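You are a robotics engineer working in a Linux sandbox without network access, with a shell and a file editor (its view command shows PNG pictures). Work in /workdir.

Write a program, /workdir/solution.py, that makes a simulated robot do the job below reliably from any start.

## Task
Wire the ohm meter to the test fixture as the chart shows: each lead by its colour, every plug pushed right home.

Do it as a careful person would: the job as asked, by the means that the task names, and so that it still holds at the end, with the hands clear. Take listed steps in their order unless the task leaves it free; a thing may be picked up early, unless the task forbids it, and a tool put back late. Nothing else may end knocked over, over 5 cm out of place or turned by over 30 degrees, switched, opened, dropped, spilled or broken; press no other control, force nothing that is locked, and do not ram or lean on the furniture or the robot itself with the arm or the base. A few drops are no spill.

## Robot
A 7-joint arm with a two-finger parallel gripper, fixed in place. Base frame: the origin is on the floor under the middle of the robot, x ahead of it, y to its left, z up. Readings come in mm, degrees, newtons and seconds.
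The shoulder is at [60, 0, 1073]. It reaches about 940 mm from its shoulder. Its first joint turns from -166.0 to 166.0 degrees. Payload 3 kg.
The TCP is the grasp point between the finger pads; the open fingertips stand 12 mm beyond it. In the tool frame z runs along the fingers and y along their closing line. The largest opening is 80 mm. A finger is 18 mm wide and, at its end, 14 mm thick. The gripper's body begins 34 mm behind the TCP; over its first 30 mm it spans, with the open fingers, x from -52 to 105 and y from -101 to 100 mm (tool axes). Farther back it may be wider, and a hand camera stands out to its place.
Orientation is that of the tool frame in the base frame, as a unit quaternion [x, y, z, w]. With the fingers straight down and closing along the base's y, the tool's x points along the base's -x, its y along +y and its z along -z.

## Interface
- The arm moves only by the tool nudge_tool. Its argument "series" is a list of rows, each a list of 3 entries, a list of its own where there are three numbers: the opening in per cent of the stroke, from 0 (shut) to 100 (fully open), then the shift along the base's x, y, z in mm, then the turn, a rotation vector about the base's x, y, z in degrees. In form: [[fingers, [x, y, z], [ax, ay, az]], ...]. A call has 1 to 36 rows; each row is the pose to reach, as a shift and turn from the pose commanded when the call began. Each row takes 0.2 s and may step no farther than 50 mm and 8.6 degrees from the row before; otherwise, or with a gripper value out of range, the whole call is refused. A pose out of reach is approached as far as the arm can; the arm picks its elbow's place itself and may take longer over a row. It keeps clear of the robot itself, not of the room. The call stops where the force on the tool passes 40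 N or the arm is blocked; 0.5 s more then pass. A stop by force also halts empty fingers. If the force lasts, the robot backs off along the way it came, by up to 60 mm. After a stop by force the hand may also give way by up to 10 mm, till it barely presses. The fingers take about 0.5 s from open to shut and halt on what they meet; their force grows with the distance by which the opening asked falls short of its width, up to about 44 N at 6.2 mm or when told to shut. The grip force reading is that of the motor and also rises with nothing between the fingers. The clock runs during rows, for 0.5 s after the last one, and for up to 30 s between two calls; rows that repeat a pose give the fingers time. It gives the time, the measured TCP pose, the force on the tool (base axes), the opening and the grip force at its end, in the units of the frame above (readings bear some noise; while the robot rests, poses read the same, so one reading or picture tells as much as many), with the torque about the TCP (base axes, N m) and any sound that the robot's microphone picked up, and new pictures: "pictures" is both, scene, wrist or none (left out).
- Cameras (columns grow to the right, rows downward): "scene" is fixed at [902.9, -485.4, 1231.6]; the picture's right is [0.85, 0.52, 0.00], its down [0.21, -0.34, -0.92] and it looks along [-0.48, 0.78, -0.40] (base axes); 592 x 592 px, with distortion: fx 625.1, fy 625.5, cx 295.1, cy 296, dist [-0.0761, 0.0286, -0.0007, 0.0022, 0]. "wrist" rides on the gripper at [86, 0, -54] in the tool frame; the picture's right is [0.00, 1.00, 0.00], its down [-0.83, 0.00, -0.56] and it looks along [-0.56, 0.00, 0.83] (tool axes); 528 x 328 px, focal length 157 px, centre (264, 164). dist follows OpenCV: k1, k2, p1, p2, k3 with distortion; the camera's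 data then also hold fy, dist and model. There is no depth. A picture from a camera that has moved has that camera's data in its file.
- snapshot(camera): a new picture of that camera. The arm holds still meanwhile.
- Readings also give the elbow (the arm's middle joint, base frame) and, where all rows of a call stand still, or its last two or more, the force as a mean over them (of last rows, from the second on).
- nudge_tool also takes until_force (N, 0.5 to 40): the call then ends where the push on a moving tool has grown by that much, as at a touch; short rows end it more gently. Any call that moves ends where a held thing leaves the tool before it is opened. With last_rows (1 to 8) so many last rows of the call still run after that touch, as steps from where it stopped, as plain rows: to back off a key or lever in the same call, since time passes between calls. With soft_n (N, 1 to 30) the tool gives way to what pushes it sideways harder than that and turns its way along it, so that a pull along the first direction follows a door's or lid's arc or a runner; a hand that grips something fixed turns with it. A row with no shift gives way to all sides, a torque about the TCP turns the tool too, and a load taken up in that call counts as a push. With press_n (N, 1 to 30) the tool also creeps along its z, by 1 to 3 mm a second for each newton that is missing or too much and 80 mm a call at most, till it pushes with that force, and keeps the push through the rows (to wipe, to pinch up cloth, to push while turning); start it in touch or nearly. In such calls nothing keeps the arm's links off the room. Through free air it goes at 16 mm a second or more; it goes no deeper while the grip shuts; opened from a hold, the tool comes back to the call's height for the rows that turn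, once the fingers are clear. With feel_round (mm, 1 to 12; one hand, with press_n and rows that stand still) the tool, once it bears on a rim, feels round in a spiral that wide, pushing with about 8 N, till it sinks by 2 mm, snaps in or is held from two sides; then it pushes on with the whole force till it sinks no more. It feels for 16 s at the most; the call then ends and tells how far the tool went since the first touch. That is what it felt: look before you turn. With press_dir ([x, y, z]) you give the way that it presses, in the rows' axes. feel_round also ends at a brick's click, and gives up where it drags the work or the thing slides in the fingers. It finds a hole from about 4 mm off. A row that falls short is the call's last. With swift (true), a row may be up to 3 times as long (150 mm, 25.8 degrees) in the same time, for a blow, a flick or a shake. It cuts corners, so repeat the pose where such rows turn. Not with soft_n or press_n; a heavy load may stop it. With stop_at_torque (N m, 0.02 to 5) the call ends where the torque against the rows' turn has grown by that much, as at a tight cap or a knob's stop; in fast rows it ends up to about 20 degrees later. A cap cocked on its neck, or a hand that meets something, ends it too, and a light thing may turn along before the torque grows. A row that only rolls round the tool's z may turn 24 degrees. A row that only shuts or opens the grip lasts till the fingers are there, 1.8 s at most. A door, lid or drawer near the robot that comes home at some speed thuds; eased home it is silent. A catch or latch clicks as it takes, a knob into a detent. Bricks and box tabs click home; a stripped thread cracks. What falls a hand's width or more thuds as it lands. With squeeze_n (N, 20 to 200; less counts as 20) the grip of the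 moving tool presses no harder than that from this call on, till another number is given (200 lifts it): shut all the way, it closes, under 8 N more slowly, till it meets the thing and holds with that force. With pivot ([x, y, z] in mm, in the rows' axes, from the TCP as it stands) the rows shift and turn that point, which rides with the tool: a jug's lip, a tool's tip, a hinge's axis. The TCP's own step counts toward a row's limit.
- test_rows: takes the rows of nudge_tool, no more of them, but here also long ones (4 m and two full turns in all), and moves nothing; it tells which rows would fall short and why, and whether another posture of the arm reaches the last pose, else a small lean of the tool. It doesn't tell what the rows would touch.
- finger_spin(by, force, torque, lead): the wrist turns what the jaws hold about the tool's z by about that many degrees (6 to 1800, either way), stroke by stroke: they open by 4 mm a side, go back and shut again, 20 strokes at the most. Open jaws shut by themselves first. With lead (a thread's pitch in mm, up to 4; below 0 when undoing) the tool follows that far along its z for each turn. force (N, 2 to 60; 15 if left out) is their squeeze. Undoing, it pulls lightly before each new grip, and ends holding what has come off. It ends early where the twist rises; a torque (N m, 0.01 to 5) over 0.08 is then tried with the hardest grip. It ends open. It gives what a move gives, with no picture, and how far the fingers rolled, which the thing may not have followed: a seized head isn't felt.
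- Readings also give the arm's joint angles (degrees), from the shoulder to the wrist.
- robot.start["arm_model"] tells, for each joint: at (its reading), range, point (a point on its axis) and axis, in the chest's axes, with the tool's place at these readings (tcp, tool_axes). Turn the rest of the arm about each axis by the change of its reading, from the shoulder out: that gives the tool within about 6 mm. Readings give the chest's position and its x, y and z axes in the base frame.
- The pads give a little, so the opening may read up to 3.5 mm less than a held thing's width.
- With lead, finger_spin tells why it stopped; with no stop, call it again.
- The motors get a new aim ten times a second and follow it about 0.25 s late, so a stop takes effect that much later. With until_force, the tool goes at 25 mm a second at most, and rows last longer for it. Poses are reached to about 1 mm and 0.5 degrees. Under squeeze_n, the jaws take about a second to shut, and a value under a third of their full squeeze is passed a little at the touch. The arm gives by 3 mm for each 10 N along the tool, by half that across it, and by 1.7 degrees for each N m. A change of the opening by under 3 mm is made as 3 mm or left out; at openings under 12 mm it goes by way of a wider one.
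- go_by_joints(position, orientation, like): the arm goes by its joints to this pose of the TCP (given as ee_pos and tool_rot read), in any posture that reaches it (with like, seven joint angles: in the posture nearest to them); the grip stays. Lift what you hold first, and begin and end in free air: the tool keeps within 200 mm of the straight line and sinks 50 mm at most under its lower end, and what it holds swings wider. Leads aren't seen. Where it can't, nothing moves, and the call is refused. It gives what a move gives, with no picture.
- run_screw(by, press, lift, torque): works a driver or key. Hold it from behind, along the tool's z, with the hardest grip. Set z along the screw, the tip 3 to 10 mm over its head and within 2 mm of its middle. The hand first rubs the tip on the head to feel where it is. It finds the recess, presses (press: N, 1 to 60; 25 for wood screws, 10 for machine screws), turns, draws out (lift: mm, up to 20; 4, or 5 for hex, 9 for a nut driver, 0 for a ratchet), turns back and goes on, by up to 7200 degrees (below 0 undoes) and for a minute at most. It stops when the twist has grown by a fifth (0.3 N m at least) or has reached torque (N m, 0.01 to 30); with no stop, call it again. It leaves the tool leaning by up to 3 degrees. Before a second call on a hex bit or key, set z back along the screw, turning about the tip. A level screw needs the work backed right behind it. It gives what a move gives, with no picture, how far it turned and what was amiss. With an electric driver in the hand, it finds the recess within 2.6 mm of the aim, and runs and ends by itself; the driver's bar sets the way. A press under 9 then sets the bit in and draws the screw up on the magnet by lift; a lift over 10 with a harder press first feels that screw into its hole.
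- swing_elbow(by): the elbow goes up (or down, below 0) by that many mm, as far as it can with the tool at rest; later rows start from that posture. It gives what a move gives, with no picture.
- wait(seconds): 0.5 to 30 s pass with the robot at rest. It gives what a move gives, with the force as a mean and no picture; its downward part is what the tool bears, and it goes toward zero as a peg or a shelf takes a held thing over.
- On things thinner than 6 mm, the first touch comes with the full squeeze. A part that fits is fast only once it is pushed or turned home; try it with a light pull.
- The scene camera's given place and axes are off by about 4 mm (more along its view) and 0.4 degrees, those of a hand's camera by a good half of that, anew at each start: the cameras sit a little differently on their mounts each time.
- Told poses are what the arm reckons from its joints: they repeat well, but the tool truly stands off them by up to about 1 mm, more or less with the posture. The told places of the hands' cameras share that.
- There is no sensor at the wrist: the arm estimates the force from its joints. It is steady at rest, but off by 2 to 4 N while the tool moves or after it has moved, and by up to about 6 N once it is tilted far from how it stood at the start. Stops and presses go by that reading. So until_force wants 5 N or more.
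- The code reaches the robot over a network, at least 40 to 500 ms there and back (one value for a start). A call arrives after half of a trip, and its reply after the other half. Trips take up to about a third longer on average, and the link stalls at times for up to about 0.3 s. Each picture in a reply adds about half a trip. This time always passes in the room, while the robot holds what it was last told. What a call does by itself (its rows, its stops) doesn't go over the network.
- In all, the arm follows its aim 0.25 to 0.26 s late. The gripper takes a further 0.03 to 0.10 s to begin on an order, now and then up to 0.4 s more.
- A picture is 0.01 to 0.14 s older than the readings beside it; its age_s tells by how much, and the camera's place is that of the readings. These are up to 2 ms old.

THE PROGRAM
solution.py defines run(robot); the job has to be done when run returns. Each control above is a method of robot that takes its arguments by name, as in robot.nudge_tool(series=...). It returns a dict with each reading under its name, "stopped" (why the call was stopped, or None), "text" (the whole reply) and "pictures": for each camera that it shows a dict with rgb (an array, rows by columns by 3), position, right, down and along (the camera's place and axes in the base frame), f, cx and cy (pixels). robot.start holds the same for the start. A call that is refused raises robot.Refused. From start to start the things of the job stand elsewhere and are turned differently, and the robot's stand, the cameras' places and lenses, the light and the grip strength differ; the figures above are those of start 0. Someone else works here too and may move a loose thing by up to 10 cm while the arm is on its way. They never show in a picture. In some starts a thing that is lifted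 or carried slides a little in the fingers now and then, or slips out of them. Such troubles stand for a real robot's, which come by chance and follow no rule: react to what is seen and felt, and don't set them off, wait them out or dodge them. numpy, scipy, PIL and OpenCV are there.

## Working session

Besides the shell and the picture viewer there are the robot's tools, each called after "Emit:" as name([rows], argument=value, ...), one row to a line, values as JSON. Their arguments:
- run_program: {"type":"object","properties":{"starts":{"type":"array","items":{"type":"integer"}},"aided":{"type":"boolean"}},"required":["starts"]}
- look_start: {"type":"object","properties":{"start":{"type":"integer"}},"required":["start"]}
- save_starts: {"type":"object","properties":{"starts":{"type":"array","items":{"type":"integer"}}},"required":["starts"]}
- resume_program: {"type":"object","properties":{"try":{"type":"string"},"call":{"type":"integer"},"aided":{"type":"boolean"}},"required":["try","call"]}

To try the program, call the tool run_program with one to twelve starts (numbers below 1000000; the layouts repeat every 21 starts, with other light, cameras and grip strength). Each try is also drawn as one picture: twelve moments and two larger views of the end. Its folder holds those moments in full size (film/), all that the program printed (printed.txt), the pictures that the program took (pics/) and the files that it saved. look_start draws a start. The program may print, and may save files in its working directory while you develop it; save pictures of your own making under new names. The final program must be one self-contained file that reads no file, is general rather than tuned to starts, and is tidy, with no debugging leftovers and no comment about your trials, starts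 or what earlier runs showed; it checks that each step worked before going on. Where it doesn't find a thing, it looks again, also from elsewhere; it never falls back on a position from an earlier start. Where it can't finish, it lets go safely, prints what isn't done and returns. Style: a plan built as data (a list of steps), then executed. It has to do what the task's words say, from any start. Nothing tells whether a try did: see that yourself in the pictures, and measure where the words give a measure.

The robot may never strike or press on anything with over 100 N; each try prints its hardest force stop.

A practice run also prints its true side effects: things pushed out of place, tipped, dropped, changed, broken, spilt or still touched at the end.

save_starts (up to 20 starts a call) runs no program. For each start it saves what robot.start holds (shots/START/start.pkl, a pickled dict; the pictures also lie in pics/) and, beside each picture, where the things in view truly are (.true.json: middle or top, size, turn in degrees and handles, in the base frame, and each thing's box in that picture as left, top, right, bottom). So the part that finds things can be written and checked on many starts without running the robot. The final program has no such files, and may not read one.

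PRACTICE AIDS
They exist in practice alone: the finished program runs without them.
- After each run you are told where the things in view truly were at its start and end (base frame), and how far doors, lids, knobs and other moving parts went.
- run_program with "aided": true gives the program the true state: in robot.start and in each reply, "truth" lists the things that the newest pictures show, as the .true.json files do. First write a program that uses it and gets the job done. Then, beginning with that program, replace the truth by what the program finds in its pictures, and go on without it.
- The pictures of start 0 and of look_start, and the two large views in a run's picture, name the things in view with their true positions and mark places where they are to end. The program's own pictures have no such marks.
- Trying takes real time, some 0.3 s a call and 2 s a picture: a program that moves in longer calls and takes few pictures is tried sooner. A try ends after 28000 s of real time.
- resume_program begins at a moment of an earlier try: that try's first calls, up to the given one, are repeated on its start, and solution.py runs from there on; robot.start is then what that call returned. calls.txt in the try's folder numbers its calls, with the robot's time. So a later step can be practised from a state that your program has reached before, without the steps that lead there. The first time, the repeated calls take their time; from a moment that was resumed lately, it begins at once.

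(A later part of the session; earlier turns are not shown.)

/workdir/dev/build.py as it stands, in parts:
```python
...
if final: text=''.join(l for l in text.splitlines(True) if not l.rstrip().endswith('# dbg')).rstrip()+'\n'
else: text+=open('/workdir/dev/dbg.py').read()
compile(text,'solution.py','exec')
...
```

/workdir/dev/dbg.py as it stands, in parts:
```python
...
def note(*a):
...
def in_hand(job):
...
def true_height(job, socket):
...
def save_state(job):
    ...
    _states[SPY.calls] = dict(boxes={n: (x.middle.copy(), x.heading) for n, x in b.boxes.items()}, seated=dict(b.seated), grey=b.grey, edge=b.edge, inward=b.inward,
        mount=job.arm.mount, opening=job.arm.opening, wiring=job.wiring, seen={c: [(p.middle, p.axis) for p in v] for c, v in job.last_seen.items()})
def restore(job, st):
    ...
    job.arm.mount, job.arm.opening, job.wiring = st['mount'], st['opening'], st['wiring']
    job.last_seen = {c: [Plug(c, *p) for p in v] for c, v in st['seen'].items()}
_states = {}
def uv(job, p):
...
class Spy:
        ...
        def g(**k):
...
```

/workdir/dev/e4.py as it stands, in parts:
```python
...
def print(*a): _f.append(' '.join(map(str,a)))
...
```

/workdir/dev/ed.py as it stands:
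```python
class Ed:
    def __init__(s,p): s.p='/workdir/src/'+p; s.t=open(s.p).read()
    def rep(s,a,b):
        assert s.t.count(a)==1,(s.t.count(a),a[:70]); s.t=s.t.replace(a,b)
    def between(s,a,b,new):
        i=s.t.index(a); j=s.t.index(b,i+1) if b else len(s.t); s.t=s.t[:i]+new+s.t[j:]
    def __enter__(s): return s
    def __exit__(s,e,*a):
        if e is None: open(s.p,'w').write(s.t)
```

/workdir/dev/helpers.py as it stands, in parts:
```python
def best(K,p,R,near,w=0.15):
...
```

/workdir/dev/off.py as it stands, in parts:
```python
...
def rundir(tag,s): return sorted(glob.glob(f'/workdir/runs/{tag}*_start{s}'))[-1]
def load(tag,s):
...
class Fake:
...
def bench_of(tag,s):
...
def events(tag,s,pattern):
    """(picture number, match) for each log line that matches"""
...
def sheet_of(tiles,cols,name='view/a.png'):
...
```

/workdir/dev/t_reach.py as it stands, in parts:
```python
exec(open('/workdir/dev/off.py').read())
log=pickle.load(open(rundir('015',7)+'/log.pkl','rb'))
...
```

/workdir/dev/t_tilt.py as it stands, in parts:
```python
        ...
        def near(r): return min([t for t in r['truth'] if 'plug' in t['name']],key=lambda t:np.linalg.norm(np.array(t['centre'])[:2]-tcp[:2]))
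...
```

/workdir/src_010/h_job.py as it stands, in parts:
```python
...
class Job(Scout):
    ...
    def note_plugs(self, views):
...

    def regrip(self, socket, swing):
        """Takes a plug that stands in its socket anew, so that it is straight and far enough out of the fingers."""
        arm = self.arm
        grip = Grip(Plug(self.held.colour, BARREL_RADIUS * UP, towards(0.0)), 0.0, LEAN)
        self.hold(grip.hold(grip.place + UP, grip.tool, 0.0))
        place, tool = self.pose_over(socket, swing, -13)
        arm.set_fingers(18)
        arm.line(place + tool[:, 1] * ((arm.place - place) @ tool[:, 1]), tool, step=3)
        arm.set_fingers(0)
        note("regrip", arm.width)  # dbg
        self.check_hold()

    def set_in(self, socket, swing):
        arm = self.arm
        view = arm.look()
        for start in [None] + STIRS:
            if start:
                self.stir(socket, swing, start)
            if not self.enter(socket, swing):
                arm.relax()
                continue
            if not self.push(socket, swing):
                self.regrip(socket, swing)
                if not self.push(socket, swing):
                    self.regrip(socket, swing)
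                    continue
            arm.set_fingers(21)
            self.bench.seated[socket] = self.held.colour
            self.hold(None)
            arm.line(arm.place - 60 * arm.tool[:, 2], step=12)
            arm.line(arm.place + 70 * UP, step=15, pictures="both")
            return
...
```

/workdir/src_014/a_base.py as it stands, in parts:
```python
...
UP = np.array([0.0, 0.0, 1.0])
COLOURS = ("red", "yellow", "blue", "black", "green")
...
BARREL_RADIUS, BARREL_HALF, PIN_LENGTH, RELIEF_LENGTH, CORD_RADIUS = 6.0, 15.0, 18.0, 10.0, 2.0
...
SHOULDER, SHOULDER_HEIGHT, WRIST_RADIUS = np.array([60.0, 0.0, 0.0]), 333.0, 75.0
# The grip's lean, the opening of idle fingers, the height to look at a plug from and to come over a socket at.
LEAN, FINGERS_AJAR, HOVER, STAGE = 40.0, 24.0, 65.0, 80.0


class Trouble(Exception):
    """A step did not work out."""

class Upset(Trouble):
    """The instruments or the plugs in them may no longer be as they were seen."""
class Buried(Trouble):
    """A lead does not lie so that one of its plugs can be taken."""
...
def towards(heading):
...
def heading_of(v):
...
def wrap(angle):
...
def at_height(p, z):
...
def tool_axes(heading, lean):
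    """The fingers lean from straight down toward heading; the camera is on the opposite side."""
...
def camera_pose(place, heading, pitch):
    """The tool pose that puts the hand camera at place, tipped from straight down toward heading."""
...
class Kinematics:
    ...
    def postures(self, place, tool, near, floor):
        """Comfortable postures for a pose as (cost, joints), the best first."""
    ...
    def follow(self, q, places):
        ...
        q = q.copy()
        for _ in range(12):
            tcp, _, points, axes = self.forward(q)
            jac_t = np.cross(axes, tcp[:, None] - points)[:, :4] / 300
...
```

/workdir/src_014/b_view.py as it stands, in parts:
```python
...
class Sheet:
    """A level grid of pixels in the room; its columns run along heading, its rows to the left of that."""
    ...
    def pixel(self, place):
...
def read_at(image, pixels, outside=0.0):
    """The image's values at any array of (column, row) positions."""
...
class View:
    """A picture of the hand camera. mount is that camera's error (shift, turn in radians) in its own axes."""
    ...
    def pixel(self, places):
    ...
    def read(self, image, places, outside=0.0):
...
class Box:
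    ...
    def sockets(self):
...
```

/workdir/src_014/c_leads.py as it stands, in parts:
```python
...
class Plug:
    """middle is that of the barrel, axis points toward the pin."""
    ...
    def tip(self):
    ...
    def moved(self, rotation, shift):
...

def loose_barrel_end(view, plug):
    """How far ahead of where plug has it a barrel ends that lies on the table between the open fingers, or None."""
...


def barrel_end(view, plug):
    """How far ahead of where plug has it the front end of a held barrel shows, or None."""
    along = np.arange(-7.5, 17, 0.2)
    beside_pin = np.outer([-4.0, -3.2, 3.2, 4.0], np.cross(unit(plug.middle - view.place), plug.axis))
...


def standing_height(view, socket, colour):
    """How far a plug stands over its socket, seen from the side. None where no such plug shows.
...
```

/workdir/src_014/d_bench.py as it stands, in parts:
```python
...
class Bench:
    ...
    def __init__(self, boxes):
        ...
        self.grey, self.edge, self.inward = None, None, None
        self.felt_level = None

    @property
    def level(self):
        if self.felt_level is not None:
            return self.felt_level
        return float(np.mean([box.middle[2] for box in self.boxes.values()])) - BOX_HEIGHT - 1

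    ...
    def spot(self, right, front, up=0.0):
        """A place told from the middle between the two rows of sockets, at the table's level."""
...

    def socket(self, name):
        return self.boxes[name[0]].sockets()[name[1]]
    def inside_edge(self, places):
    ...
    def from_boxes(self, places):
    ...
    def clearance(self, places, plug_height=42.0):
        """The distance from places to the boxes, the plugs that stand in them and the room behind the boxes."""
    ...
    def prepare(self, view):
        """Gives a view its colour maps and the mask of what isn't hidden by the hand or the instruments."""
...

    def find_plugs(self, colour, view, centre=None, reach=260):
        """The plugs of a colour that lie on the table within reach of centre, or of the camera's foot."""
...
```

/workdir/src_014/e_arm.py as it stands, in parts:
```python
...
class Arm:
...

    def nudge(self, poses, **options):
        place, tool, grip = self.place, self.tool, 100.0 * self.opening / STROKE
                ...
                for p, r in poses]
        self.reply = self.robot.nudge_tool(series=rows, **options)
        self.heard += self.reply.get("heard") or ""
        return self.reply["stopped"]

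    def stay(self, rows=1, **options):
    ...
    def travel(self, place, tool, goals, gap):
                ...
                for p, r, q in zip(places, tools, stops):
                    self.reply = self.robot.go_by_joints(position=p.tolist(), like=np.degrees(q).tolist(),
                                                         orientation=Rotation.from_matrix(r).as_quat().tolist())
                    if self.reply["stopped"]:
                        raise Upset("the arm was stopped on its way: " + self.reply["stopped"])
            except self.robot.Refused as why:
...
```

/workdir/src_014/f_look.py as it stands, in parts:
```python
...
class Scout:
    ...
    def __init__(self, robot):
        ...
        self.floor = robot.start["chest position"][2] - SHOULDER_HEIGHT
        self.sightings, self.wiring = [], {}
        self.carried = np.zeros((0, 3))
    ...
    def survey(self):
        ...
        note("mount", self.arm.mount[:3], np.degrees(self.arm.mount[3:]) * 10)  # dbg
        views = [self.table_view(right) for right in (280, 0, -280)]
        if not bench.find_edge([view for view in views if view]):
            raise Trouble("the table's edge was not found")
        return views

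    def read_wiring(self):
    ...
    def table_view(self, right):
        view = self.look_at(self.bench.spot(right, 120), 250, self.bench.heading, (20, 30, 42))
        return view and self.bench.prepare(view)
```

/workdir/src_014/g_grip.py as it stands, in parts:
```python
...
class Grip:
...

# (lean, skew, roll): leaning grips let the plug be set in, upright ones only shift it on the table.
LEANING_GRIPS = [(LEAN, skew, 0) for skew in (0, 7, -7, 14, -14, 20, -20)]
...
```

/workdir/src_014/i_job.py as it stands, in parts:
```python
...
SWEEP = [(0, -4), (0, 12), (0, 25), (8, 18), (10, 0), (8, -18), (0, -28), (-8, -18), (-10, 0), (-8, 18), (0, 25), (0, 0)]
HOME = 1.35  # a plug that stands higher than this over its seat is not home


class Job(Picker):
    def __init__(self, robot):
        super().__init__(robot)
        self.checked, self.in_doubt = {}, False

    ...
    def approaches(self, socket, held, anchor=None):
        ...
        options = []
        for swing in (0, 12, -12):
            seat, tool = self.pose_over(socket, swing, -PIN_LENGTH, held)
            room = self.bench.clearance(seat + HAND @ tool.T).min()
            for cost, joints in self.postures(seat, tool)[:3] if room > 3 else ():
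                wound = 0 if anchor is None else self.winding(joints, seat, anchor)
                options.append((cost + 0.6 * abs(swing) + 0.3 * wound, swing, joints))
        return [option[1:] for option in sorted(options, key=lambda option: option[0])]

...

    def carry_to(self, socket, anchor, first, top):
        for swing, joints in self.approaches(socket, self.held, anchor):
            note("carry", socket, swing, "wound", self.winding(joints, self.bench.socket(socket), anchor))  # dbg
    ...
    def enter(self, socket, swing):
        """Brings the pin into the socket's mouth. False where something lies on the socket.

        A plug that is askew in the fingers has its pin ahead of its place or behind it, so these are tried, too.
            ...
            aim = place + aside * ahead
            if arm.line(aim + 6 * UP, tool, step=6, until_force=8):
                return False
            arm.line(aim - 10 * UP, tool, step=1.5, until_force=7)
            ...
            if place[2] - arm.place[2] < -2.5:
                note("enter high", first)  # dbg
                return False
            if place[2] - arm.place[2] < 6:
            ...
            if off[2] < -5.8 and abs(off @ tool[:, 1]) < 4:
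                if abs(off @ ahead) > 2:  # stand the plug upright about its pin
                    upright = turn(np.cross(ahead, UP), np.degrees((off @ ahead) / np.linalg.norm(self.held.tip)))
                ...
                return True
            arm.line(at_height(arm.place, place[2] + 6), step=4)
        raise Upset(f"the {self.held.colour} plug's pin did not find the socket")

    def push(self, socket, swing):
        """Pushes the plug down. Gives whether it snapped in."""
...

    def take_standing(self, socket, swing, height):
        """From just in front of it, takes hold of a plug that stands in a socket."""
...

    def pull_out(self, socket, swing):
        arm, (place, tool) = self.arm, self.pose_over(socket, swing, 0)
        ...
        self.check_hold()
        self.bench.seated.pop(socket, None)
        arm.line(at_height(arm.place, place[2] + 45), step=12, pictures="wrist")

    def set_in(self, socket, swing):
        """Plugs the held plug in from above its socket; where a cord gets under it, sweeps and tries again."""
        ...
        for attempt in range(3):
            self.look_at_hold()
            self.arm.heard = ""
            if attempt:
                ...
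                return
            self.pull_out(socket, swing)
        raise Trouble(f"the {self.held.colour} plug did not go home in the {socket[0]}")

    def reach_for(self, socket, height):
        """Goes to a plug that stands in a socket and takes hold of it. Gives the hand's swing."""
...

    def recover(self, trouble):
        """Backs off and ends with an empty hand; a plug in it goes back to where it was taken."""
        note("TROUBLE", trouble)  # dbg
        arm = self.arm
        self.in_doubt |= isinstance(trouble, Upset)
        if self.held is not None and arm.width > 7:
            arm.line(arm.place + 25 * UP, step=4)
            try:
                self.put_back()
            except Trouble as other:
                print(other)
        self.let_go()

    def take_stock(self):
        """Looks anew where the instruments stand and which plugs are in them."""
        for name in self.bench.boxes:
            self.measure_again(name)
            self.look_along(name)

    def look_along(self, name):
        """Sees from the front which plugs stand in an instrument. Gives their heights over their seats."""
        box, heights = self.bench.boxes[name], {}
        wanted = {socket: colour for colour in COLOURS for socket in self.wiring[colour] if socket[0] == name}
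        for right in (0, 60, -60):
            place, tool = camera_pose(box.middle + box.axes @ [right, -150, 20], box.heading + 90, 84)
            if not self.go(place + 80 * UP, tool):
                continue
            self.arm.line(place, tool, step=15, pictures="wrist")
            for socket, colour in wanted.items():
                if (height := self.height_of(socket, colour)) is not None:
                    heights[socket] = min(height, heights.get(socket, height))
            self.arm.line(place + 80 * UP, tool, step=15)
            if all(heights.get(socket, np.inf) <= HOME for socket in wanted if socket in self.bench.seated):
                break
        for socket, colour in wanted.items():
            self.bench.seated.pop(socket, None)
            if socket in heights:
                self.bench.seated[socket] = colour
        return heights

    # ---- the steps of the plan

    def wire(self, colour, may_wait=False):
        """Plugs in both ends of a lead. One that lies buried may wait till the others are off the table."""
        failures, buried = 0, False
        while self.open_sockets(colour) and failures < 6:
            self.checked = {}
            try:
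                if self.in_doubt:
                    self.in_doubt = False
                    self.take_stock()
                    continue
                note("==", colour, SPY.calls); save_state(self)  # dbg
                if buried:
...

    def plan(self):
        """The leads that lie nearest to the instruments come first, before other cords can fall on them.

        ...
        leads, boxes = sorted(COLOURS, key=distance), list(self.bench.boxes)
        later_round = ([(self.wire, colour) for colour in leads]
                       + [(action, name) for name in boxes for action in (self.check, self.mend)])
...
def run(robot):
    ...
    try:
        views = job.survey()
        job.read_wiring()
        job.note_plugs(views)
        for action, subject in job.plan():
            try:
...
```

```bash
cd /workdir && cat > src/h_pick.py <<'E'
# ---------------------------------------------------------------- taking leads off the table

class Picker(Scout):
    def __init__(self, robot):
        super().__init__(robot)
        self.views, self.landing, self.failed = [], None, []
        self.held, self.least_width, self.rest = None, 0.0, None

    def open_sockets(self, colour):
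        return [socket for socket in self.wiring[colour] if socket not in self.bench.seated]

    # ---- finding plugs

    def scan(self):
        """Looks along the whole table."""
        order = (-280, 0, 280) if self.bench.right_of(self.arm.place) < 0 else (280, 0, -280)
        self.views = list(filter(None, (self.table_view(right) for right in order)))
        return self.views

    def untried(self, plug, lean, within):
        return all(grip.lean != lean or np.linalg.norm(plug.middle - grip.plug.middle) > within for grip in self.failed)

    def plugs_in(self, colour, views, lean=LEAN):
        """(plug, view) for the lying plugs of a colour, each from the view that is nearest to it."""
        found = sorted(((plug, view) for view in views if view for plug in self.bench.find_plugs(colour, view)),
                       key=lambda f: np.linalg.norm(f[0].middle - f[1].place))
        kept = []
        for plug, view in found:
            if self.untried(plug, lean, 11) and all(np.linalg.norm(plug.middle - other.middle) > 11 for other, _ in kept):
                kept.append((plug, view))
        return sorted(kept, key=lambda f: f[0].misfit)[:len(self.open_sockets(colour))]

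    def search(self, colour):
        """Looks where the lead's free end was laid, then along the whole table."""
        if self.landing is not None and self.landing.colour == colour:
            found = self.plugs_in(colour, [self.table_view(self.bench.right_of(self.landing.middle))])
            if found and len(self.open_sockets(colour)) == 1:
                return found
        return self.plugs_in(colour, self.scan())

    # ---- taking hold

    def best_grip(self, plug, view, kinds, near=None):
        """The grip of these kinds with most room for the hand and the fingers, or None."""
        grips = []
        for kind in kinds:
            grip = Grip(plug, self.bench.level, *kind)
            room = self.bench.clearance(grip.hand()).min()
            if room > (5 if grip.lean else 1.5):
                grip.clutter = self.bench.clutter(view, grip.footprint())
                grip.cost = (0.25 * abs(wrap(2 * grip.skew)) + 0.05 * grip.roll ** 2 + 2.5 * max(0, 8 - room)
                             + 0.4 * grip.clutter + (6 if near and near.kind != grip.kind else 0))
                if grip.clutter < (35 if grip.lean else 120):
                    grips.append(grip)
        reachable = []
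        for grip in sorted(grips, key=lambda g: g.cost)[:8]:
            for cost, joints in self.postures(grip.place, grip.tool)[:3]:
                if self.gaps(joints[None], wrist_only=True)[0] > 5:
                    grip.posture, grip.cost = joints, grip.cost + 0.3 * cost
                    reachable.append(grip)
                    break
            if len(reachable) == 3:
                break
        return min(reachable, key=lambda g: g.cost, default=None)

    def look_down_on(self, grip):
        self.arm.set_fingers(max(grip.opening, FINGERS_AJAR))
        if not self.go(grip.place + HOVER * UP, grip.tool, near=grip.posture):
            raise Trouble(f"there is no way to the {grip.plug.colour} lead")
        return self.bench.prepare(self.arm.look())

    def hover(self, grip, kinds):
        """Brings the fingers over a plug and looks at it from there. Gives the grip as it then seems best."""
        colour = grip.plug.colour
        for may_change in (True, True, False):
            old, view = grip, self.look_down_on(grip)
            plugs = self.bench.find_plugs(colour, view, old.plug.middle, 110)
            if not plugs:
                raise Trouble(f"the {colour} plug is not where it was")
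            plug = min(plugs, key=lambda p: np.linalg.norm(p.middle - old.plug.middle))
            note("close", uv(self, plug), plug.misfit, "moved", np.linalg.norm(plug.middle - old.plug.middle))  # dbg
            grip = self.best_grip(plug, view, kinds if may_change else [old.kind], old)
            if grip is None:
                raise Trouble(f"there is no room to take the {colour} plug")
            turned = Rotation.from_matrix(grip.tool @ old.tool.T).magnitude()
            if np.linalg.norm(grip.place - old.place) < 25 and turned < 0.4:
                return grip
        raise Trouble(f"the {colour} plug keeps moving")

    def pinch(self, grip, widths):
        """Comes down till the fingertips touch the table, shuts them on a thing of these widths and lifts it."""
        arm, colour = self.arm, grip.plug.colour
        arm.opening = grip.opening
        if arm.line(grip.place + 45 * UP, grip.tool) or arm.line(grip.place + 15 * UP, grip.tool, step=10):
            raise Trouble(f"the way down to the {colour} lead is blocked")
        touched = arm.line(grip.place - 5 * UP, grip.tool, step=1.6, until_force=6)
        note("take", grip.kind, "clutter", grip.clutter, "high", arm.place[2] - grip.place[2])  # dbg
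        if not touched or arm.place[2] - grip.place[2] > (2.8 if grip.lean else 8):
            raise Trouble(f"the fingers did not come down round the {colour} lead")
        arm.line(arm.place + 0.7 * UP)
        rise = (grip.opening - 15) / 2 * np.sin(np.radians(abs(grip.roll)))
        if rise > 0.5:  # rolled fingers rise off the table as they shut
            arm.set_fingers(15)
            arm.line(arm.place - rise * UP)
        arm.set_fingers(0)
        note("width", arm.width)  # dbg
        if not widths[0] < arm.width < widths[1]:
            arm.set_fingers(grip.opening)
            raise Trouble(f"the fingers did not get the {colour} lead squarely")
        self.hold(grip.hold(arm.place, arm.tool, self.bench.level), 0.7 * widths[0])
        self.rest = grip
        arm.line(arm.place + HOVER * UP, step=15, pictures="wrist" if grip.lean else "none")
        self.check_hold()

    def hold(self, plug, least_width=6.5):
        self.held, self.least_width = plug, least_width
        self.carried = np.zeros((0, 3)) if plug is None else np.array([plug.tip])

    def check_hold(self):
        if self.arm.width < self.least_width:
            colour = self.held.colour
            self.hold(None)
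            raise Upset(f"the {colour} lead slipped out of the fingers")

    def look_at_hold(self):
        """Sees from the newest picture how far the plug has slid in a leaning grip."""
        self.check_hold()
        view, usual = View(self.arm.reply, self.arm.mount), usual_hold(self.held.colour)
        slide = barrel_end(view, usual.moved(view.tool, view.tcp))
        note("slide", slide, in_hand(self))  # dbg
        if slide is None or slide > 11:
            raise Trouble(f"the {usual.colour} plug sits badly in the fingers")
        self.hold(usual.moved(np.eye(3), slide * usual.axis))
        return slide

    def take_plug(self, found, kinds):
        """Takes the easiest of the plugs found. False where none has room for these kinds of grip."""
        grips = list(filter(None, (self.best_grip(plug, view, kinds) for plug, view in found)))
        note("found", [(uv(self, p), round(p.misfit, 2)) for p, _ in found], [(g.kind, round(g.cost)) for g in grips])  # dbg
        if grips:
            self.failed.append(min(grips, key=lambda grip: grip.cost))
            grip = self.hover(self.failed[-1], kinds)
            self.pinch(grip, (9.3, 11.8) if grip.lean else (7, 22))
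        return bool(grips)

    def cord_grip(self, stretches, dislike):
        """The best grip on the few stretches of cord that are disliked least, or None."""
        stretches = sorted((s for s in stretches if self.untried(s[0], 0, 30)), key=lambda s: dislike(s[0]))
        grips = filter(None, (self.best_grip(stretch, view, CORD_GRIPS) for stretch, view in stretches[:24]))
        return min(grips, key=lambda grip: grip.cost + 0.3 * dislike(grip.plug), default=None)

    def take_cord(self, colour):
        """Takes a lead by its cord, near a plug if it can."""
        bench, seen = self.bench, [(view, *self.bench.find_cords(colour, view)) for view in self.views]
        lumps = np.vstack([s[2] for s in seen] + [bench.middle + 1000 * UP])

        def dislike(stretch):
            return abs(np.linalg.norm(lumps - stretch.middle, axis=1).min() - 70) + 3 * max(0, 70 - bench.from_boxes(stretch.middle))

        first = self.cord_grip([(stretch, view) for view, stretches, _ in seen for stretch in stretches], dislike)
        if first is None:
            raise Trouble(f"the {colour} lead can't be taken anywhere")
        view = self.look_down_on(first)
        close = [(s, view) for s in bench.find_cords(colour, view)[0] if np.linalg.norm(s.middle - first.plug.middle) < 40]
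        grip = self.cord_grip(close, lambda stretch: np.linalg.norm(stretch.middle - first.plug.middle))
        self.failed.append(grip or first)
        note("cord", uv(self, first.plug), grip and grip.kind)  # dbg
        if not (grip and self.go(grip.place + HOVER * UP, grip.tool, near=grip.posture)):
            raise Trouble(f"there is no room to take the {colour} cord")
        self.pinch(grip, (1, 9))

    def let_go(self):
        self.arm.set_fingers(FINGERS_AJAR)
        self.hold(None)
        self.arm.line(self.arm.place + HOVER * UP, step=15)

    def lay_down(self):
        """Lays what the hand holds on its resting place."""
        arm, place, tool = self.arm, self.rest.place, self.rest.tool
        if not (self.rest.posture is not None and self.go(place + HOVER * UP, tool, near=self.rest.posture)
                or self.go(place + HOVER * UP, tool)):
            raise Trouble(f"there is no way to lay the {self.held.colour} lead down")
        arm.line(place + 30 * UP, tool, step=15)
        arm.line(place + 1.5 * UP, tool, step=3, until_force=8)

    # ---- laying a lead out

    def hanging(self, place, height):
        """A tool pose at height over a place that is easy for the arm and lets a held lead hang free."""
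        out = at_height(place - SHOULDER, 0)
        lean = np.clip(0.1 * (np.linalg.norm(out) - 400) + 0.045 * (height - 300), -20, 60)
        return at_height(place, self.bench.level + height), tool_axes(heading_of(out), lean)

    def hoist(self, height, pull):
        """Lifts the held lead straight up till it hangs free, pulling with about so many newtons at the most."""
        arm, foot = self.arm, within_easy_reach(self.arm.place)
        easy = np.radians([heading_of(foot - SHOULDER), 20, 0, 110, 0, 40, 0])
        if not self.go(*self.hanging(foot, 270), near=easy):
            raise Trouble(f"there is no way to lift the {self.held.colour} lead")
        stopped = arm.line(*self.hanging(foot, height), step=12, until_force=pull)
        self.check_hold()
        if stopped:
            note("snag", arm.place[2] - self.bench.level, stopped[:60])  # dbg
            arm.line(*self.hanging(foot, 270))
            raise Trouble(f"the {self.held.colour} lead is caught")

    def landings(self, colour, sockets):
        """(cost, plug, socket) for ways in which a lead's free plug could lie, within reach of one of the sockets."""
        bench, options = self.bench, []
        free_of = bench.distance_to_leads(self.views, [c for c in COLOURS if c != colour])
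        middles = np.array([bench.spot(right, front, BARREL_RADIUS) for right in range(-400, 401, 20) for front in range(110, 271, 16)])
        for heading in bench.heading + np.array([60, 75, 90, 105, 120, -60, -75, -90, -105, -120]):
            axis = towards(heading)
            ends, hand = middles - LANE * axis, Grip(Plug(colour, np.zeros(3), axis), -BARREL_RADIUS, LEAN).hand()[::2]
            near_leads = np.clip(60 - free_of(middles[:, None] + np.outer(np.arange(-60, 46, 15), axis)), 0, None)
            cost = (0.03 * (near_leads ** 2).mean(1) + 0.15 * abs(wrap(2 * (heading - bench.heading - 90)))
                    + 1.2 * np.clip(45 - bench.clearance(middles[:, None] + hand).min(1), 0, None)
                    + 1.5 * np.clip(75 - bench.inside_edge(middles + 30 * axis), 0, None)
                    + 1.5 * np.clip(40 - bench.inside_edge(ends), 0, None)
                    + 1.5 * np.clip((75 if sockets else 115) - bench.from_boxes(ends), 0, None)
                    + sum(np.linalg.norm(p - within_easy_reach(p), axis=1) for p in (middles, ends)))
            for socket in sockets or [None]:
                total = cost
                if socket:
                    way = at_height(bench.socket(socket), middles[0, 2]) - middles
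                    total = cost + 2 * np.clip(np.linalg.norm(way, axis=1) - 360, 0, None) + 0.15 * np.clip(260 + way @ axis, 0, None)
                options += [(total[i], Plug(colour, middles[i], axis), socket) for i in np.argsort(total)[:3]]
        return sorted(options, key=lambda option: option[0])

    def lay_out(self, sockets, pull, height=HANG):
        """Lifts a lead clear of all others by the end in the hand, and lays its other end on open table.

        Gives the one of the sockets that the held end then reaches best.
        """
        arm, bench, colour = self.arm, self.bench, self.held.colour
        for cost, plug, socket in self.landings(colour, sockets):
            grip = Grip(plug, bench.level, LEAN)
            if any(self.gaps(joints[None], wrist_only=True)[0] > 5 for _, joints in self.postures(grip.place, grip.tool)[:2]):
                break
        note("landing", uv(self, plug), socket, cost)  # dbg
        self.hoist(height, pull)
        self.failed, self.landing, start = [], plug, plug.middle + 55 * plug.axis
        self.rest = Grip(Plug(colour, plug.middle - LANE * plug.axis, -plug.axis), bench.level, LEAN if sockets else 0)
        arc = np.radians(np.arange(0, 43, 2.0))
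        ahead = np.concatenate([LEAD_LENGTH * np.sin(arc), np.full(7, LEAD_LENGTH * np.sin(arc[-1]))])
        heights = np.concatenate([LEAD_LENGTH * np.cos(arc), np.linspace(370, 250, 7)])
        stopped = (arm.line(*self.hanging(start, height), step=14) or arm.stay(8)
                   or arm.line(*self.hanging(start, LEAD_LENGTH), step=12)
                   or arm.nudge([self.hanging(start - a * plug.axis, h) for a, h in zip(ahead, heights)]))
        self.check_hold()
        if stopped:
            raise Upset(f"the {colour} lead could not be laid out: {stopped}")
        return socket


def within_easy_reach(places):
    """The nearest places over which the hand can rise and sink without a change of posture."""
    out = (places - SHOULDER) * [1, 1, 0]
    reach = np.linalg.norm(out, axis=-1, keepdims=True)
    return places + out * (np.clip(reach, 330, 740) / reach - 1)


E
python3 - <<'E'
exec(open('/workdir/dev/ed.py').read())
with Ed('a_base.py') as e:
    e.rep('''LEAN, FINGERS_AJAR, HOVER, STAGE = 40.0, 24.0, 65.0, 80.0
''','''LEAN, FINGERS_AJAR, HOVER, STAGE = 40.0, 24.0, 65.0, 80.0

# A lead: from the held plug to the other one's tip, the height at which it hangs free, the table that it is laid along.
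LEAD_LENGTH, HANG, LANE = 530.0, 600.0, 300.0
''')
with Ed('c_leads.py') as e:
    e.between('def loose_barrel_end','def barrel_end','')
    e.rep("along = np.arange(-7.5, 17, 0.2)","along = np.arange(-7.5, 17, 0.2)")
with Ed('d_bench.py') as e:
    e.rep('''        self.felt_level = None

''','''
''')
    e.rep('''        if self.felt_level is not None:
            return self.felt_level
''','')
    e.rep('''    def socket(self, name):''','''    def right_of(self, place):
        return float((place - self.middle) @ towards(self.heading - 90))

    def socket(self, name):''')
    e.rep('''    def find_plugs(''','''    def distance_to_leads(self, views, colours):
        """A function that tells how far places on the table are from the leads of these colours."""
        sheet = Sheet(self.spot(0, 170, CORD_RADIUS), self.heading - 90, 540, 220, 0.5)
        places = sheet.places()
        away = [np.linalg.norm(places - view.place, axis=-1) + 1e4 * (view.read(view.table, places) < 0.99) for view in views]
        cover = [np.maximum.reduce([self.cover(view, colour, places) for colour in colours]) for view in views]
        taken = (np.choose(np.argmin(away, 0), cover) > 0.4) & (self.inside_edge(places) > 8) & (self.from_boxes(places) > 25)
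        taken[0, 0] = True
        distance = ndimage.distance_transform_edt(~taken).astype(np.float32) / sheet.scale
        return lambda points: read_at(distance, sheet.pixel(points))

    def find_plugs(''')
with Ed('e_arm.py') as e:
    e.rep('''    def nudge(self, poses''','''    def receive(self, reply):
        self.reply = reply
        self.heard += reply.get("heard") or ""
        return reply["stopped"]

    def count(self, sound):
        """How often a sound was heard since this was last asked."""
        times, self.heard = self.heard.count(sound), self.heard.replace(sound, "")
        return times

    def nudge(self, poses''')
    e.rep('''        self.reply = self.robot.nudge_tool(series=rows, **options)
        self.heard += self.reply.get("heard") or ""
        return self.reply["stopped"]
''','''        return self.receive(self.robot.nudge_tool(series=rows, **options))
''')
    e.rep('''                    self.reply = self.robot.go_by_joints(position=p.tolist(), like=np.degrees(q).tolist(),
                                                         orientation=Rotation.from_matrix(r).as_quat().tolist())
                    if self.reply["stopped"]:
''','''                    if self.receive(self.robot.go_by_joints(position=p.tolist(), like=np.degrees(q).tolist(),
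                                                            orientation=Rotation.from_matrix(r).as_quat().tolist())):
''')
with Ed('g_grip.py') as e:
    e.rep("upright ones only shift it on the table","upright ones only serve to lay its lead out")
with Ed('i_job.py') as e:
    e.rep('''HOME = 1.35  # a plug that stands higher than this over its seat is not home
''','''HOME = 1.35  # a plug that looks higher than this over its seat is not home, unless it was heard to snap in
''')
    e.rep("self.checked, self.in_doubt = {}, False","self.checked, self.snapped, self.in_doubt = {}, set(), False")
    e.rep("for swing in (0, 12, -12):","for swing in (0, 6, -6, 12, -12, 18, -18, 24, -24, 36, -36):")
    e.rep('''            for cost, joints in self.postures(seat, tool)[:3] if room > 3 else ():
                wound = 0 if anchor is None else self.winding(joints, seat, anchor)
                options.append((cost + 0.6 * abs(swing) + 0.3 * wound, swing, joints))
''','''            for cost, joints in self.postures(seat, tool)[:3] if room > 0.5 and len(options) < 7 else ():
                wound = 0 if anchor is None else self.winding(joints, seat, anchor)
                options.append((cost + 0.6 * abs(swing) + 0.3 * wound + 4 * max(0, 6 - room), swing, joints))
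''')
    e.rep('''    def carry_to(self, socket, anchor, first, top):
''','''    def carry_to(self, socket, anchor, first=None, top=0):
        """Brings the held plug over a socket; first is where the lead's other end is plugged in. Gives the hand's swing."""
''')
    e.rep('''        """Brings the pin into the socket's mouth. False where something lies on the socket.
''','''        """Brings the pin into the socket's mouth. Gives how far the hand then is off, or None where something lies there.
''')
    e.rep('''            if arm.line(aim + 6 * UP, tool, step=6, until_force=8):
                return False''','''            if arm.line(aim + 6 * UP, tool, step=6, until_force=8):
                return None''')
    e.rep('''                note("enter high", first)  # dbg
                return False''','''                note("enter high", first)  # dbg
                return None''')
    e.between('''                if abs(off @ ahead) > 2:''','''            arm.line(at_height(arm.place, place[2] + 6), step=4)''','''                return abs(off @ ahead)
''')
    e.between('    def push(self','    def take_standing','''    def regrip(self, socket, swing):
        """Leaves the plug to stand in the socket's mouth, and takes it anew as it should sit in the fingers."""
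        arm, usual = self.arm, usual_hold(self.held.colour)
        arm.stay(4, press_n=12, press_dir=[0, 0, -1])
        depth = self.bench.socket(socket)[2] - self.held.moved(arm.tool, arm.place).tip[2]
        arm.set_fingers(17)
        arm.line(*self.pose_over(socket, swing, 1 - min(depth, 13), usual), step=2)
        arm.set_fingers(0)
        note("regrip", depth, arm.width)  # dbg
        self.hold(usual)
        self.check_hold()

    def push(self, socket, swing):
        """Pushes the plug down. Gives whether it snapped in."""
        arm, seat = self.arm, self.pose_over(socket, swing, -PIN_LENGTH)[0]
        arm.line(at_height(arm.place, seat[2] - 11), step=1.2, until_force=24)
        note("push", arm.place[2] - seat[2], arm.force[2], "SNAP" if "snap" in arm.heard else "no snap")  # dbg
        arm.relax()
        return arm.count("snap") > 0

    def release(self, socket):
        """Lets go of a plug that has snapped in, and backs away from it."""
        arm = self.arm
        self.bench.seated[socket] = self.held.colour
        self.snapped.add(socket)
        arm.set_fingers(21)
        self.hold(None)
        arm.line(arm.place - 60 * arm.tool[:, 2], step=10)
        arm.line(arm.place + 70 * UP, step=15)

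''')
    e.between('    def take_standing','    def pull_out','')
    e.rep('''        self.bench.seated.pop(socket, None)
        arm.line(at_height(arm.place, place[2] + 45), step=12, pictures="wrist")
''','''        self.bench.seated.pop(socket, None)
        self.in_doubt |= arm.count("pop") > 1
        arm.line(at_height(arm.place, place[2] + 45), step=12, pictures="wrist")
''')
    e.between('''            self.look_at_hold()
            self.arm.heard''','''            self.pull_out(socket, swing)
        raise''','''            slide = self.look_at_hold()
            self.arm.count("snap")
            if attempt:
                self.sweep(socket, swing)
            off = self.enter(socket, swing)
            if off is not None:
                if attempt or off > 1.8 or not -4 < slide < 4:
                    self.regrip(socket, swing)
                if self.push(socket, swing):
                    return self.release(socket)
''')
    e.between('    def reach_for','    def recover','''    def unplug(self, socket, height=0.0):
        """Goes to a plug that stands at height over its seat, takes it and pulls it out. Gives the hand's swing."""
        arm, held = self.arm, usual_hold(self.bench.seated[socket])
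        for swing, joints in self.approaches(socket, held):
            place, tool = self.pose_over(socket, swing, height - PIN_LENGTH, held)
            if self.go(place - 60 * tool[:, 2] + 70 * UP, tool, near=joints):
                arm.opening = 21
                if any(arm.line(place - back * tool[:, 2], tool, step=8, until_force=12) for back in (60, 0)):
                    raise Trouble(f"the way to the {held.colour} plug in the {socket[0]} is blocked")
                arm.set_fingers(0)
                self.hold(held)
                self.check_hold()
                self.rest = Grip(Plug(held.colour, self.bench.spot(0, 160, BARREL_RADIUS), -self.bench.inward),
                                 self.bench.level, LEAN)
                self.pull_out(socket, swing)
                return swing
        raise Trouble(f"there is no way to the {held.colour} plug in the {socket[0]}")

    def plug_first_end(self, colour, pull, height=HANG):
        socket = self.lay_out(self.wiring[colour], pull, height)
        self.set_in(socket, self.carry_to(socket, self.landing.middle))

    def connect(self, colour, effort):
        """Takes a plug of a lead off the table and puts it into one of its sockets."""
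        free = self.open_sockets(colour)
        if not self.take_plug(self.search(colour), LEANING_GRIPS):
            raise Buried(f"no {colour} plug lies so that it can be taken")
        self.look_at_hold()
        if len(free) == 2:
            self.plug_first_end(colour, PULLS[effort % 3])
        else:
            first = next(socket for socket in self.wiring[colour] if socket not in free)
            self.set_in(free[0], self.carry_to(free[0], self.bench.socket(first), first, ARCHES[effort % 3]))
        self.failed = []

    def free_lead(self, colour, effort):
        """Takes a lead wherever it can be taken, also by an end that is plugged in, and lays it out anew."""
        plugged = [socket for socket in self.wiring[colour] if socket in self.bench.seated]
        if plugged:
            self.unplug(plugged[0])
            self.arm.line(self.arm.place + 90 * UP, step=15)
            self.plug_first_end(colour, PULLS[effort % 3], HANG + 70)
        else:
            if not self.take_plug(self.plugs_in(colour, self.views, 0), UPRIGHT_GRIPS):
                self.take_cord(colour)
            self.lay_out([], PULLS[effort % 3])
            self.lay_down()
            self.let_go()

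''')
    e.between('    def recover','    def take_stock','''    def recover(self, trouble):
        """Backs off and ends with an empty hand; what it held is laid on the table."""
        note("TROUBLE", trouble)  # dbg
        arm = self.arm
        self.in_doubt |= isinstance(trouble, Upset)
        if self.held is not None and arm.width > self.least_width:
            arm.line(arm.place + 25 * UP, step=4)
            arm.line(arm.place + HOVER * UP, step=15)
            try:
                self.lay_down()
            except Trouble as other:
                print(other)
        self.let_go()

''')
    e.between('    def take_stock','    def plan','''    def take_stock(self):
        """After a mishap, or the sound of a plug coming out, looks anew at the instruments and the plugs in them."""
        if self.arm.count("pop"):
            self.snapped, self.in_doubt = set(), True
        if self.in_doubt:
            self.checked, self.in_doubt = {}, False
            for name in self.bench.boxes:
                self.measure_again(name)
                self.look_along(name)

    def look_along(self, name):
        """Sees from the front which plugs stand in an instrument. Gives their heights over their seats."""
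        box, heights = self.bench.boxes[name], {}
        wanted = {socket: colour for colour in COLOURS for socket in self.wiring[colour] if socket[0] == name}
        for right in (0, 60, -60):
            place, tool = camera_pose(box.middle + box.axes @ [right, -150, 20], box.heading + 90, 84)
            if not self.go(place + 80 * UP, tool):
                continue
            self.arm.line(place, tool, step=15, pictures="wrist")
            view = self.bench.prepare(View(self.arm.reply, self.arm.mount))
            for socket, colour in wanted.items():
                height = standing_height(view, self.bench.socket(socket), colour)
                note("H", socket[0][0] + str(socket[1]), height, true_height(self, socket))  # dbg
                if height is not None:
                    heights[socket] = 0.0 if socket in self.snapped else min(height, heights.get(socket, height))
            self.arm.line(place + 80 * UP, tool, step=15)
            if all(heights.get(socket, np.inf) <= HOME for socket in wanted if socket in self.bench.seated):
                break
        for socket, colour in wanted.items():
            self.bench.seated.pop(socket, None)
            if socket in heights:
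                self.bench.seated[socket] = colour
        return heights

    # ---- the steps of the plan

    def wire(self, colour, may_wait=False):
        """Plugs in both ends of a lead. One that lies buried may wait till the others are off the table."""
        self.failed, buried, failures = [], False, 0
        while failures < 8:
            try:
                self.take_stock()
                if not self.open_sockets(colour):
                    return
                note("==", colour, SPY.calls); save_state(self)  # dbg
                self.checked = {}
                (self.free_lead if buried else self.connect)(colour, failures // 2)
                buried = False
            except Trouble as trouble:
                failures += 1
                buried = isinstance(trouble, Buried)
                if not buried:
                    self.recover(trouble)
                elif may_wait and len(self.open_sockets(colour)) == 2:
                    return

    def wire_if_free(self, colour):
        self.wire(colour, may_wait=True)

    def check(self, name):
        self.take_stock()
        if name not in self.checked:
            note("== check", name); save_state(self)  # dbg
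            self.checked[name] = self.look_along(name)

    def mend(self, name):
        """Brings home the plugs that the check found standing too high in an instrument."""
        for socket, height in list(self.checked.get(name, {}).items()):
            if height > HOME:
                self.checked = {}
                self.set_in(socket, self.unplug(socket, height))

''')
    e.between('''        """The leads that lie nearest''','''        later_round =''','''        """The leads that lie farthest from the instruments come first: that makes room for the others.

        The later rounds do nothing unless a lead had to wait or a check found fault.
        """
        def room(colour):
            return max([self.bench.from_boxes(plug.middle) for plug, _ in self.plugs_in(colour, self.views)], default=0)

        leads, boxes = sorted(COLOURS, key=room, reverse=True), list(self.bench.boxes)
''')
    e.rep('''        views = job.survey()
        job.read_wiring()
        job.note_plugs(views)
''','''        job.survey()
        job.read_wiring()
''')
    e.rep('''HOME = 1.35''','''PULLS = (8, 13, 20)  # newtons with which a caught lead is lifted, try after try
ARCHES = (400, 330, 280)  # heights to which a cord is lifted over a row of plugs, try after try
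HOME = 1.35''')
with Ed('f_look.py') as e:
    e.rep("self.sightings, self.wiring = [], {}","self.sightings, self.views, self.wiring = [], [], {}")
    e.rep('''        views = [self.table_view(right) for right in (280, 0, -280)]
        if not bench.find_edge([view for view in views if view]):
            raise Trouble("the table's edge was not found")
        return views
''','''        if not bench.find_edge(self.scan()):
            raise Trouble("the table's edge was not found")
''')
    e.rep('''        return view and self.bench.prepare(view)
''','''        return view and self.bench.prepare(view)

    def scan(self):
        """Looks along the whole table."""
        order = (-280, 0, 280) if self.bench.right_of(self.arm.place) < 0 else (280, 0, -280)
        self.views = list(filter(None, (self.table_view(right) for right in order)))
        if not self.views:
            raise Trouble("the table can't be looked at")
        return self.views
''')
with Ed('h_pick.py') as e:
    e.between('    def scan(self)','    def untried','')
    e.rep("self.views, self.landing, self.failed = [], None, []","self.landing, self.failed = None, []")
t=open('/workdir/dev/dbg.py').read()
t=t.replace(", seen={c: [(p.middle, p.axis) for p in v] for c, v in job.last_seen.items()})",", snapped=set(job.snapped))")
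t=t.replace("    job.last_seen = {c: [Plug(c, *p) for p in v] for c, v in st['seen'].items()}\n","    job.snapped = set(st.get('snapped', st['seated']))\n")
open('/workdir/dev/dbg.py','w').write(t)
E
python3 dev/build.py && python3 -c "import solution"; sed -n '/^def read_at/,/^class View/p' src/b_view.py
```

```text
1759 lines
def read_at(image, pixels, outside=0.0):
    """The image's values at any array of (column, row) positions."""
    pixels = np.asarray(pixels, np.float32)
    grid = pixels if pixels.ndim == 3 else pixels.reshape(-1, 1, 2)
    parts = [cv2.remap(image, grid[i:i + 30000], None, cv2.INTER_LINEAR,
                       borderMode=cv2.BORDER_CONSTANT, borderValue=(outside,) * 4)
             for i in range(0, len(grid), 30000)]
    return np.concatenate(parts).reshape(pixels.shape[:-1] + image.shape[2:])


class View:
```

```bash
cd /workdir && python3 - <<'E'
exec(open('/workdir/dev/ed.py').read())
with Ed('i_job.py') as e:
    e.rep("        while failures < 8:\n","        for _ in range(12):\n")
E
cat > dev/t_land.py <<'E'
exec(open('/workdir/dev/off.py').read())
def uv(*a): return ''
tiles=[]
for s in sys.argv[2].split(','):
    b=bench_of(sys.argv[1],s); log=load(sys.argv[1],s)
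    n=next(events(sys.argv[1],s,'mount'))[0]
    views=[b.prepare(View(r,b.mount)) for r in log[n+1:n+4]]
    job=Job(Fake(log[0])); job.bench=b; job.views=views; job.wiring=b.wiring; b.seated={}; job.arm.reply=log[n+3]
    sheet=Sheet(b.spot(30,150,3),b.heading-90,530,140,0.9); P=sheet.places()
    d=np.array([np.linalg.norm(P-v.place,axis=-1)+1e4*(v.read(v.open.astype(np.float32),P)<0.99) for v in views]); im=np.array([v.read(v.rgb,P) for v in views])
    im=np.take_along_axis(im,d.argmin(0)[None,...,None],0)[0]
    im=np.ascontiguousarray((np.clip(im,0,1)*255).astype(np.uint8)); out=[]
    t=time.process_time(); order=[x[1] for x in job.plan()[:5]]
    for c,col in zip(COLOURS,[(255,0,0),(255,200,0),(0,0,255),(0,0,0),(0,160,0)]):
        cost,p,sock=job.landings(c,b.wiring[c])[0]
        g=[job.best_grip(pl,v,LEANING_GRIPS) for pl,v in job.plugs_in(c,views)]
        out.append('%s %.0f %s %s'%(c,cost,sock[0][0],[x and round(x.cost) for x in g]))
        cv2.arrowedLine(im,tuple(sheet.pixel(p.middle-60*p.axis).astype(int)),tuple(sheet.pixel(p.tip).astype(int)),col,1)
    print(s,[c[:3] for c in order],'; '.join(out),round(time.process_time()-t,1))
    im=im[::-1].copy(); cv2.putText(im,s,(4,20),0,0.6,(255,0,255)); tiles.append(im)
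sheet_of(tiles,2)
E
python3 dev/t_land.py 014 1,2,7,13,15,20
```

```text
1 ['blu', 'bla', 'yel', 'gre', 'red'] red 9 m [None]; yellow 3 m [None, None]; blue 0 m [8, 3]; black 0 m [3, 3]; green 2 m [7, None] 6.7
2 ['blu', 'yel', 'bla', 'red', 'gre'] red 10 m [None, 14]; yellow 1 m [7, None]; blue 0 m [11, 3]; black 0 m [3, 4]; green 2 m [None, None] 6.4
7 ['blu', 'yel', 'bla', 'red', 'gre'] red 6 f [None, None]; yellow 1 f [9, None]; blue 1 m [4, 10]; black 2 m [3, 3]; green 6 f [14, None] 7.1
13 ['blu', 'yel', 'bla', 'red', 'gre'] red 11 f [None, 14]; yellow 3 f [17, 4]; blue 5 f [4, 7]; black 1 f [4, 4]; green 12 m [None, None] 6.3
15 ['yel', 'blu', 'bla', 'red', 'gre'] red 10 m [None, None]; yellow 0 f [9, 15]; blue 9 m [7, 3]; black 0 f [3, 3]; green 13 f [None, 20] 7.4
20 ['blu', 'yel', 'bla', 'gre', 'red'] red 0 f [None, None]; yellow 0 f [11, None]; blue 0 m [None, 7]; black 0 f [None, None]; green 1 m [None, None] 7.4
```

View /workdir/view/a.png

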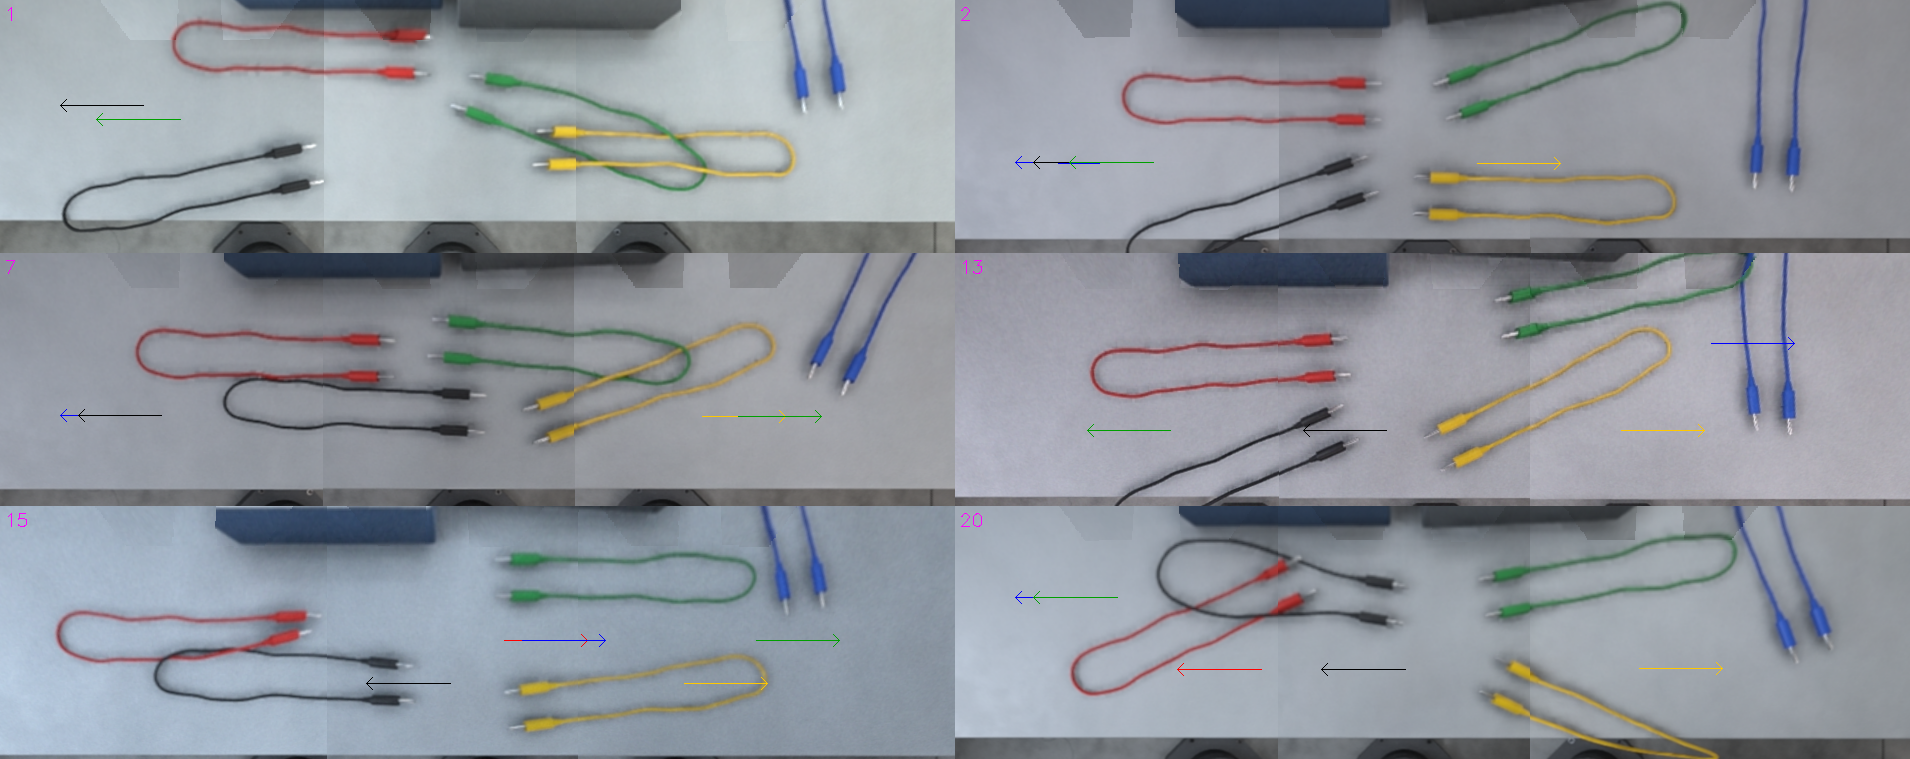

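```bash
cd /workdir && python3 - <<'E'
exec(open('/workdir/dev/ed.py').read())
with Ed('a_base.py') as e: e.rep("530.0, 600.0, 300.0","530.0, 650.0, 300.0")
with Ed('h_pick.py') as e:
    e.rep("def hoist(self, height, pull)","def hoist(self, pull)"); e.rep("self.hanging(foot, height)","self.hanging(foot, HANG)")
    e.rep("def lay_out(self, sockets, pull, height=HANG)","def lay_out(self, sockets, pull)"); e.rep("self.hoist(height, pull)","self.hoist(pull)")
    e.rep("self.hanging(start, height)","self.hanging(start, HANG)")
    e.rep("                    + sum(np.linalg.norm(p - within","                    + 0.008 * np.linalg.norm(middles - self.arm.place, axis=1)\n                    + sum(np.linalg.norm(p - within")
with Ed('i_job.py') as e:
    e.rep("pull, height=HANG):\n        socket = self.lay_out(self.wiring[colour], pull, height)","pull):\n        socket = self.lay_out(self.wiring[colour], pull)")
    e.rep(", HANG + 70)",")")
E
cat > /tmp/t.py <<'E'
exec(open('/workdir/dev/off.py').read())
for s,c in (('20','black'),('20','yellow'),('20','blue'),('7','yellow'),('2','yellow')):
    b=bench_of('014',s); log=load('014',s); n=next(events('014',s,'mount'))[0]
    views=[b.prepare(View(r,b.mount)) for r in log[n+1:n+4]]
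    job=Job(Fake(log[0])); job.bench=b; job.views=views; job.wiring=b.wiring; b.seated={}; job.arm.reply=log[n+3]
    for p,v in job.plugs_in(c,views):
        g=Grip(p,b.level,LEAN); P=job.postures(g.place,g.tool)
        print(s,c,'d%.0f r%.0f hd%.0f'%(b.from_boxes(p.middle),np.linalg.norm((p.middle-SHOULDER)[:2]),wrap(p.heading-heading_of(p.middle-SHOULDER))),'room %.0f clutter %.0f'%(b.clearance(g.hand()).min(),b.clutter(v,g.footprint())),[(round(c),round(job.gaps(q[None],True)[0])) for c,q in P])
log=pickle.load(open(rundir('014',2)+'/log.pkl','rb')); print([log[i]['call'] for i in (14,27)])
log=pickle.load(open(rundir('014',13)+'/log.pkl','rb')); print([log[i]['call'] for i in (41,)])
job=Job(Fake(log[0]))
for r in (330,380,430,500,600,700,760):
    print(r,''.join('#' if job.postures(*(lambda g:(g.place,g.tool))(Grip(Plug('red',at_height(SHOULDER+r*towards(45.),746),towards(45.+h)),740,LEAN))) else '.' for h in range(-180,180,10)))
E
python3 /tmp/t.py
```

```text
20 black d102 r486 hd-108 room -9 clutter 0 [(9, 115), (12, 129), (12, 108), (17, 105)]
20 black d63 r524 hd-108 room -27 clutter 0 [(9, 110), (12, 116), (12, 102), (17, 106)]
20 yellow d163 r431 hd77 room 78 clutter 18 [(11, 139), (13, 140), (13, 136), (15, 123), (17, 94)]
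20 yellow d198 r393 hd75 room 114 clutter 49 [(12, 141), (13, 141), (14, 139), (16, 127), (20, 93)]
20 blue d248 r634 hd-119 room 98 clutter 42 [(12, 109), (14, 111), (14, 92)]
20 blue d223 r599 hd-121 room 90 clutter 10 [(11, 78), (13, 94), (13, 56)]
7 yellow d147 r448 hd104 room 27 clutter 17 [(8, 140), (10, 138), (11, 134), (14, 121), (18, 99)]
7 yellow d183 r411 hd106 room 60 clutter 45 [(9, 141), (11, 143), (11, 136), (15, 123), (19, 99)]
2 yellow d169 r476 hd77 room 71 clutter 10 [(11, 137), (12, 138), (13, 132), (16, 112)]
2 yellow d209 r437 hd75 room 111 clutter 47 [(12, 139), (13, 140), (14, 135), (16, 122), (18, 94)]
[65, 162]
[266]
330 #################...################
380 #################...################
430 ##################.#################
500 ####################################
600 ####################################
700 ......#########################.....
760 .........###################........
```

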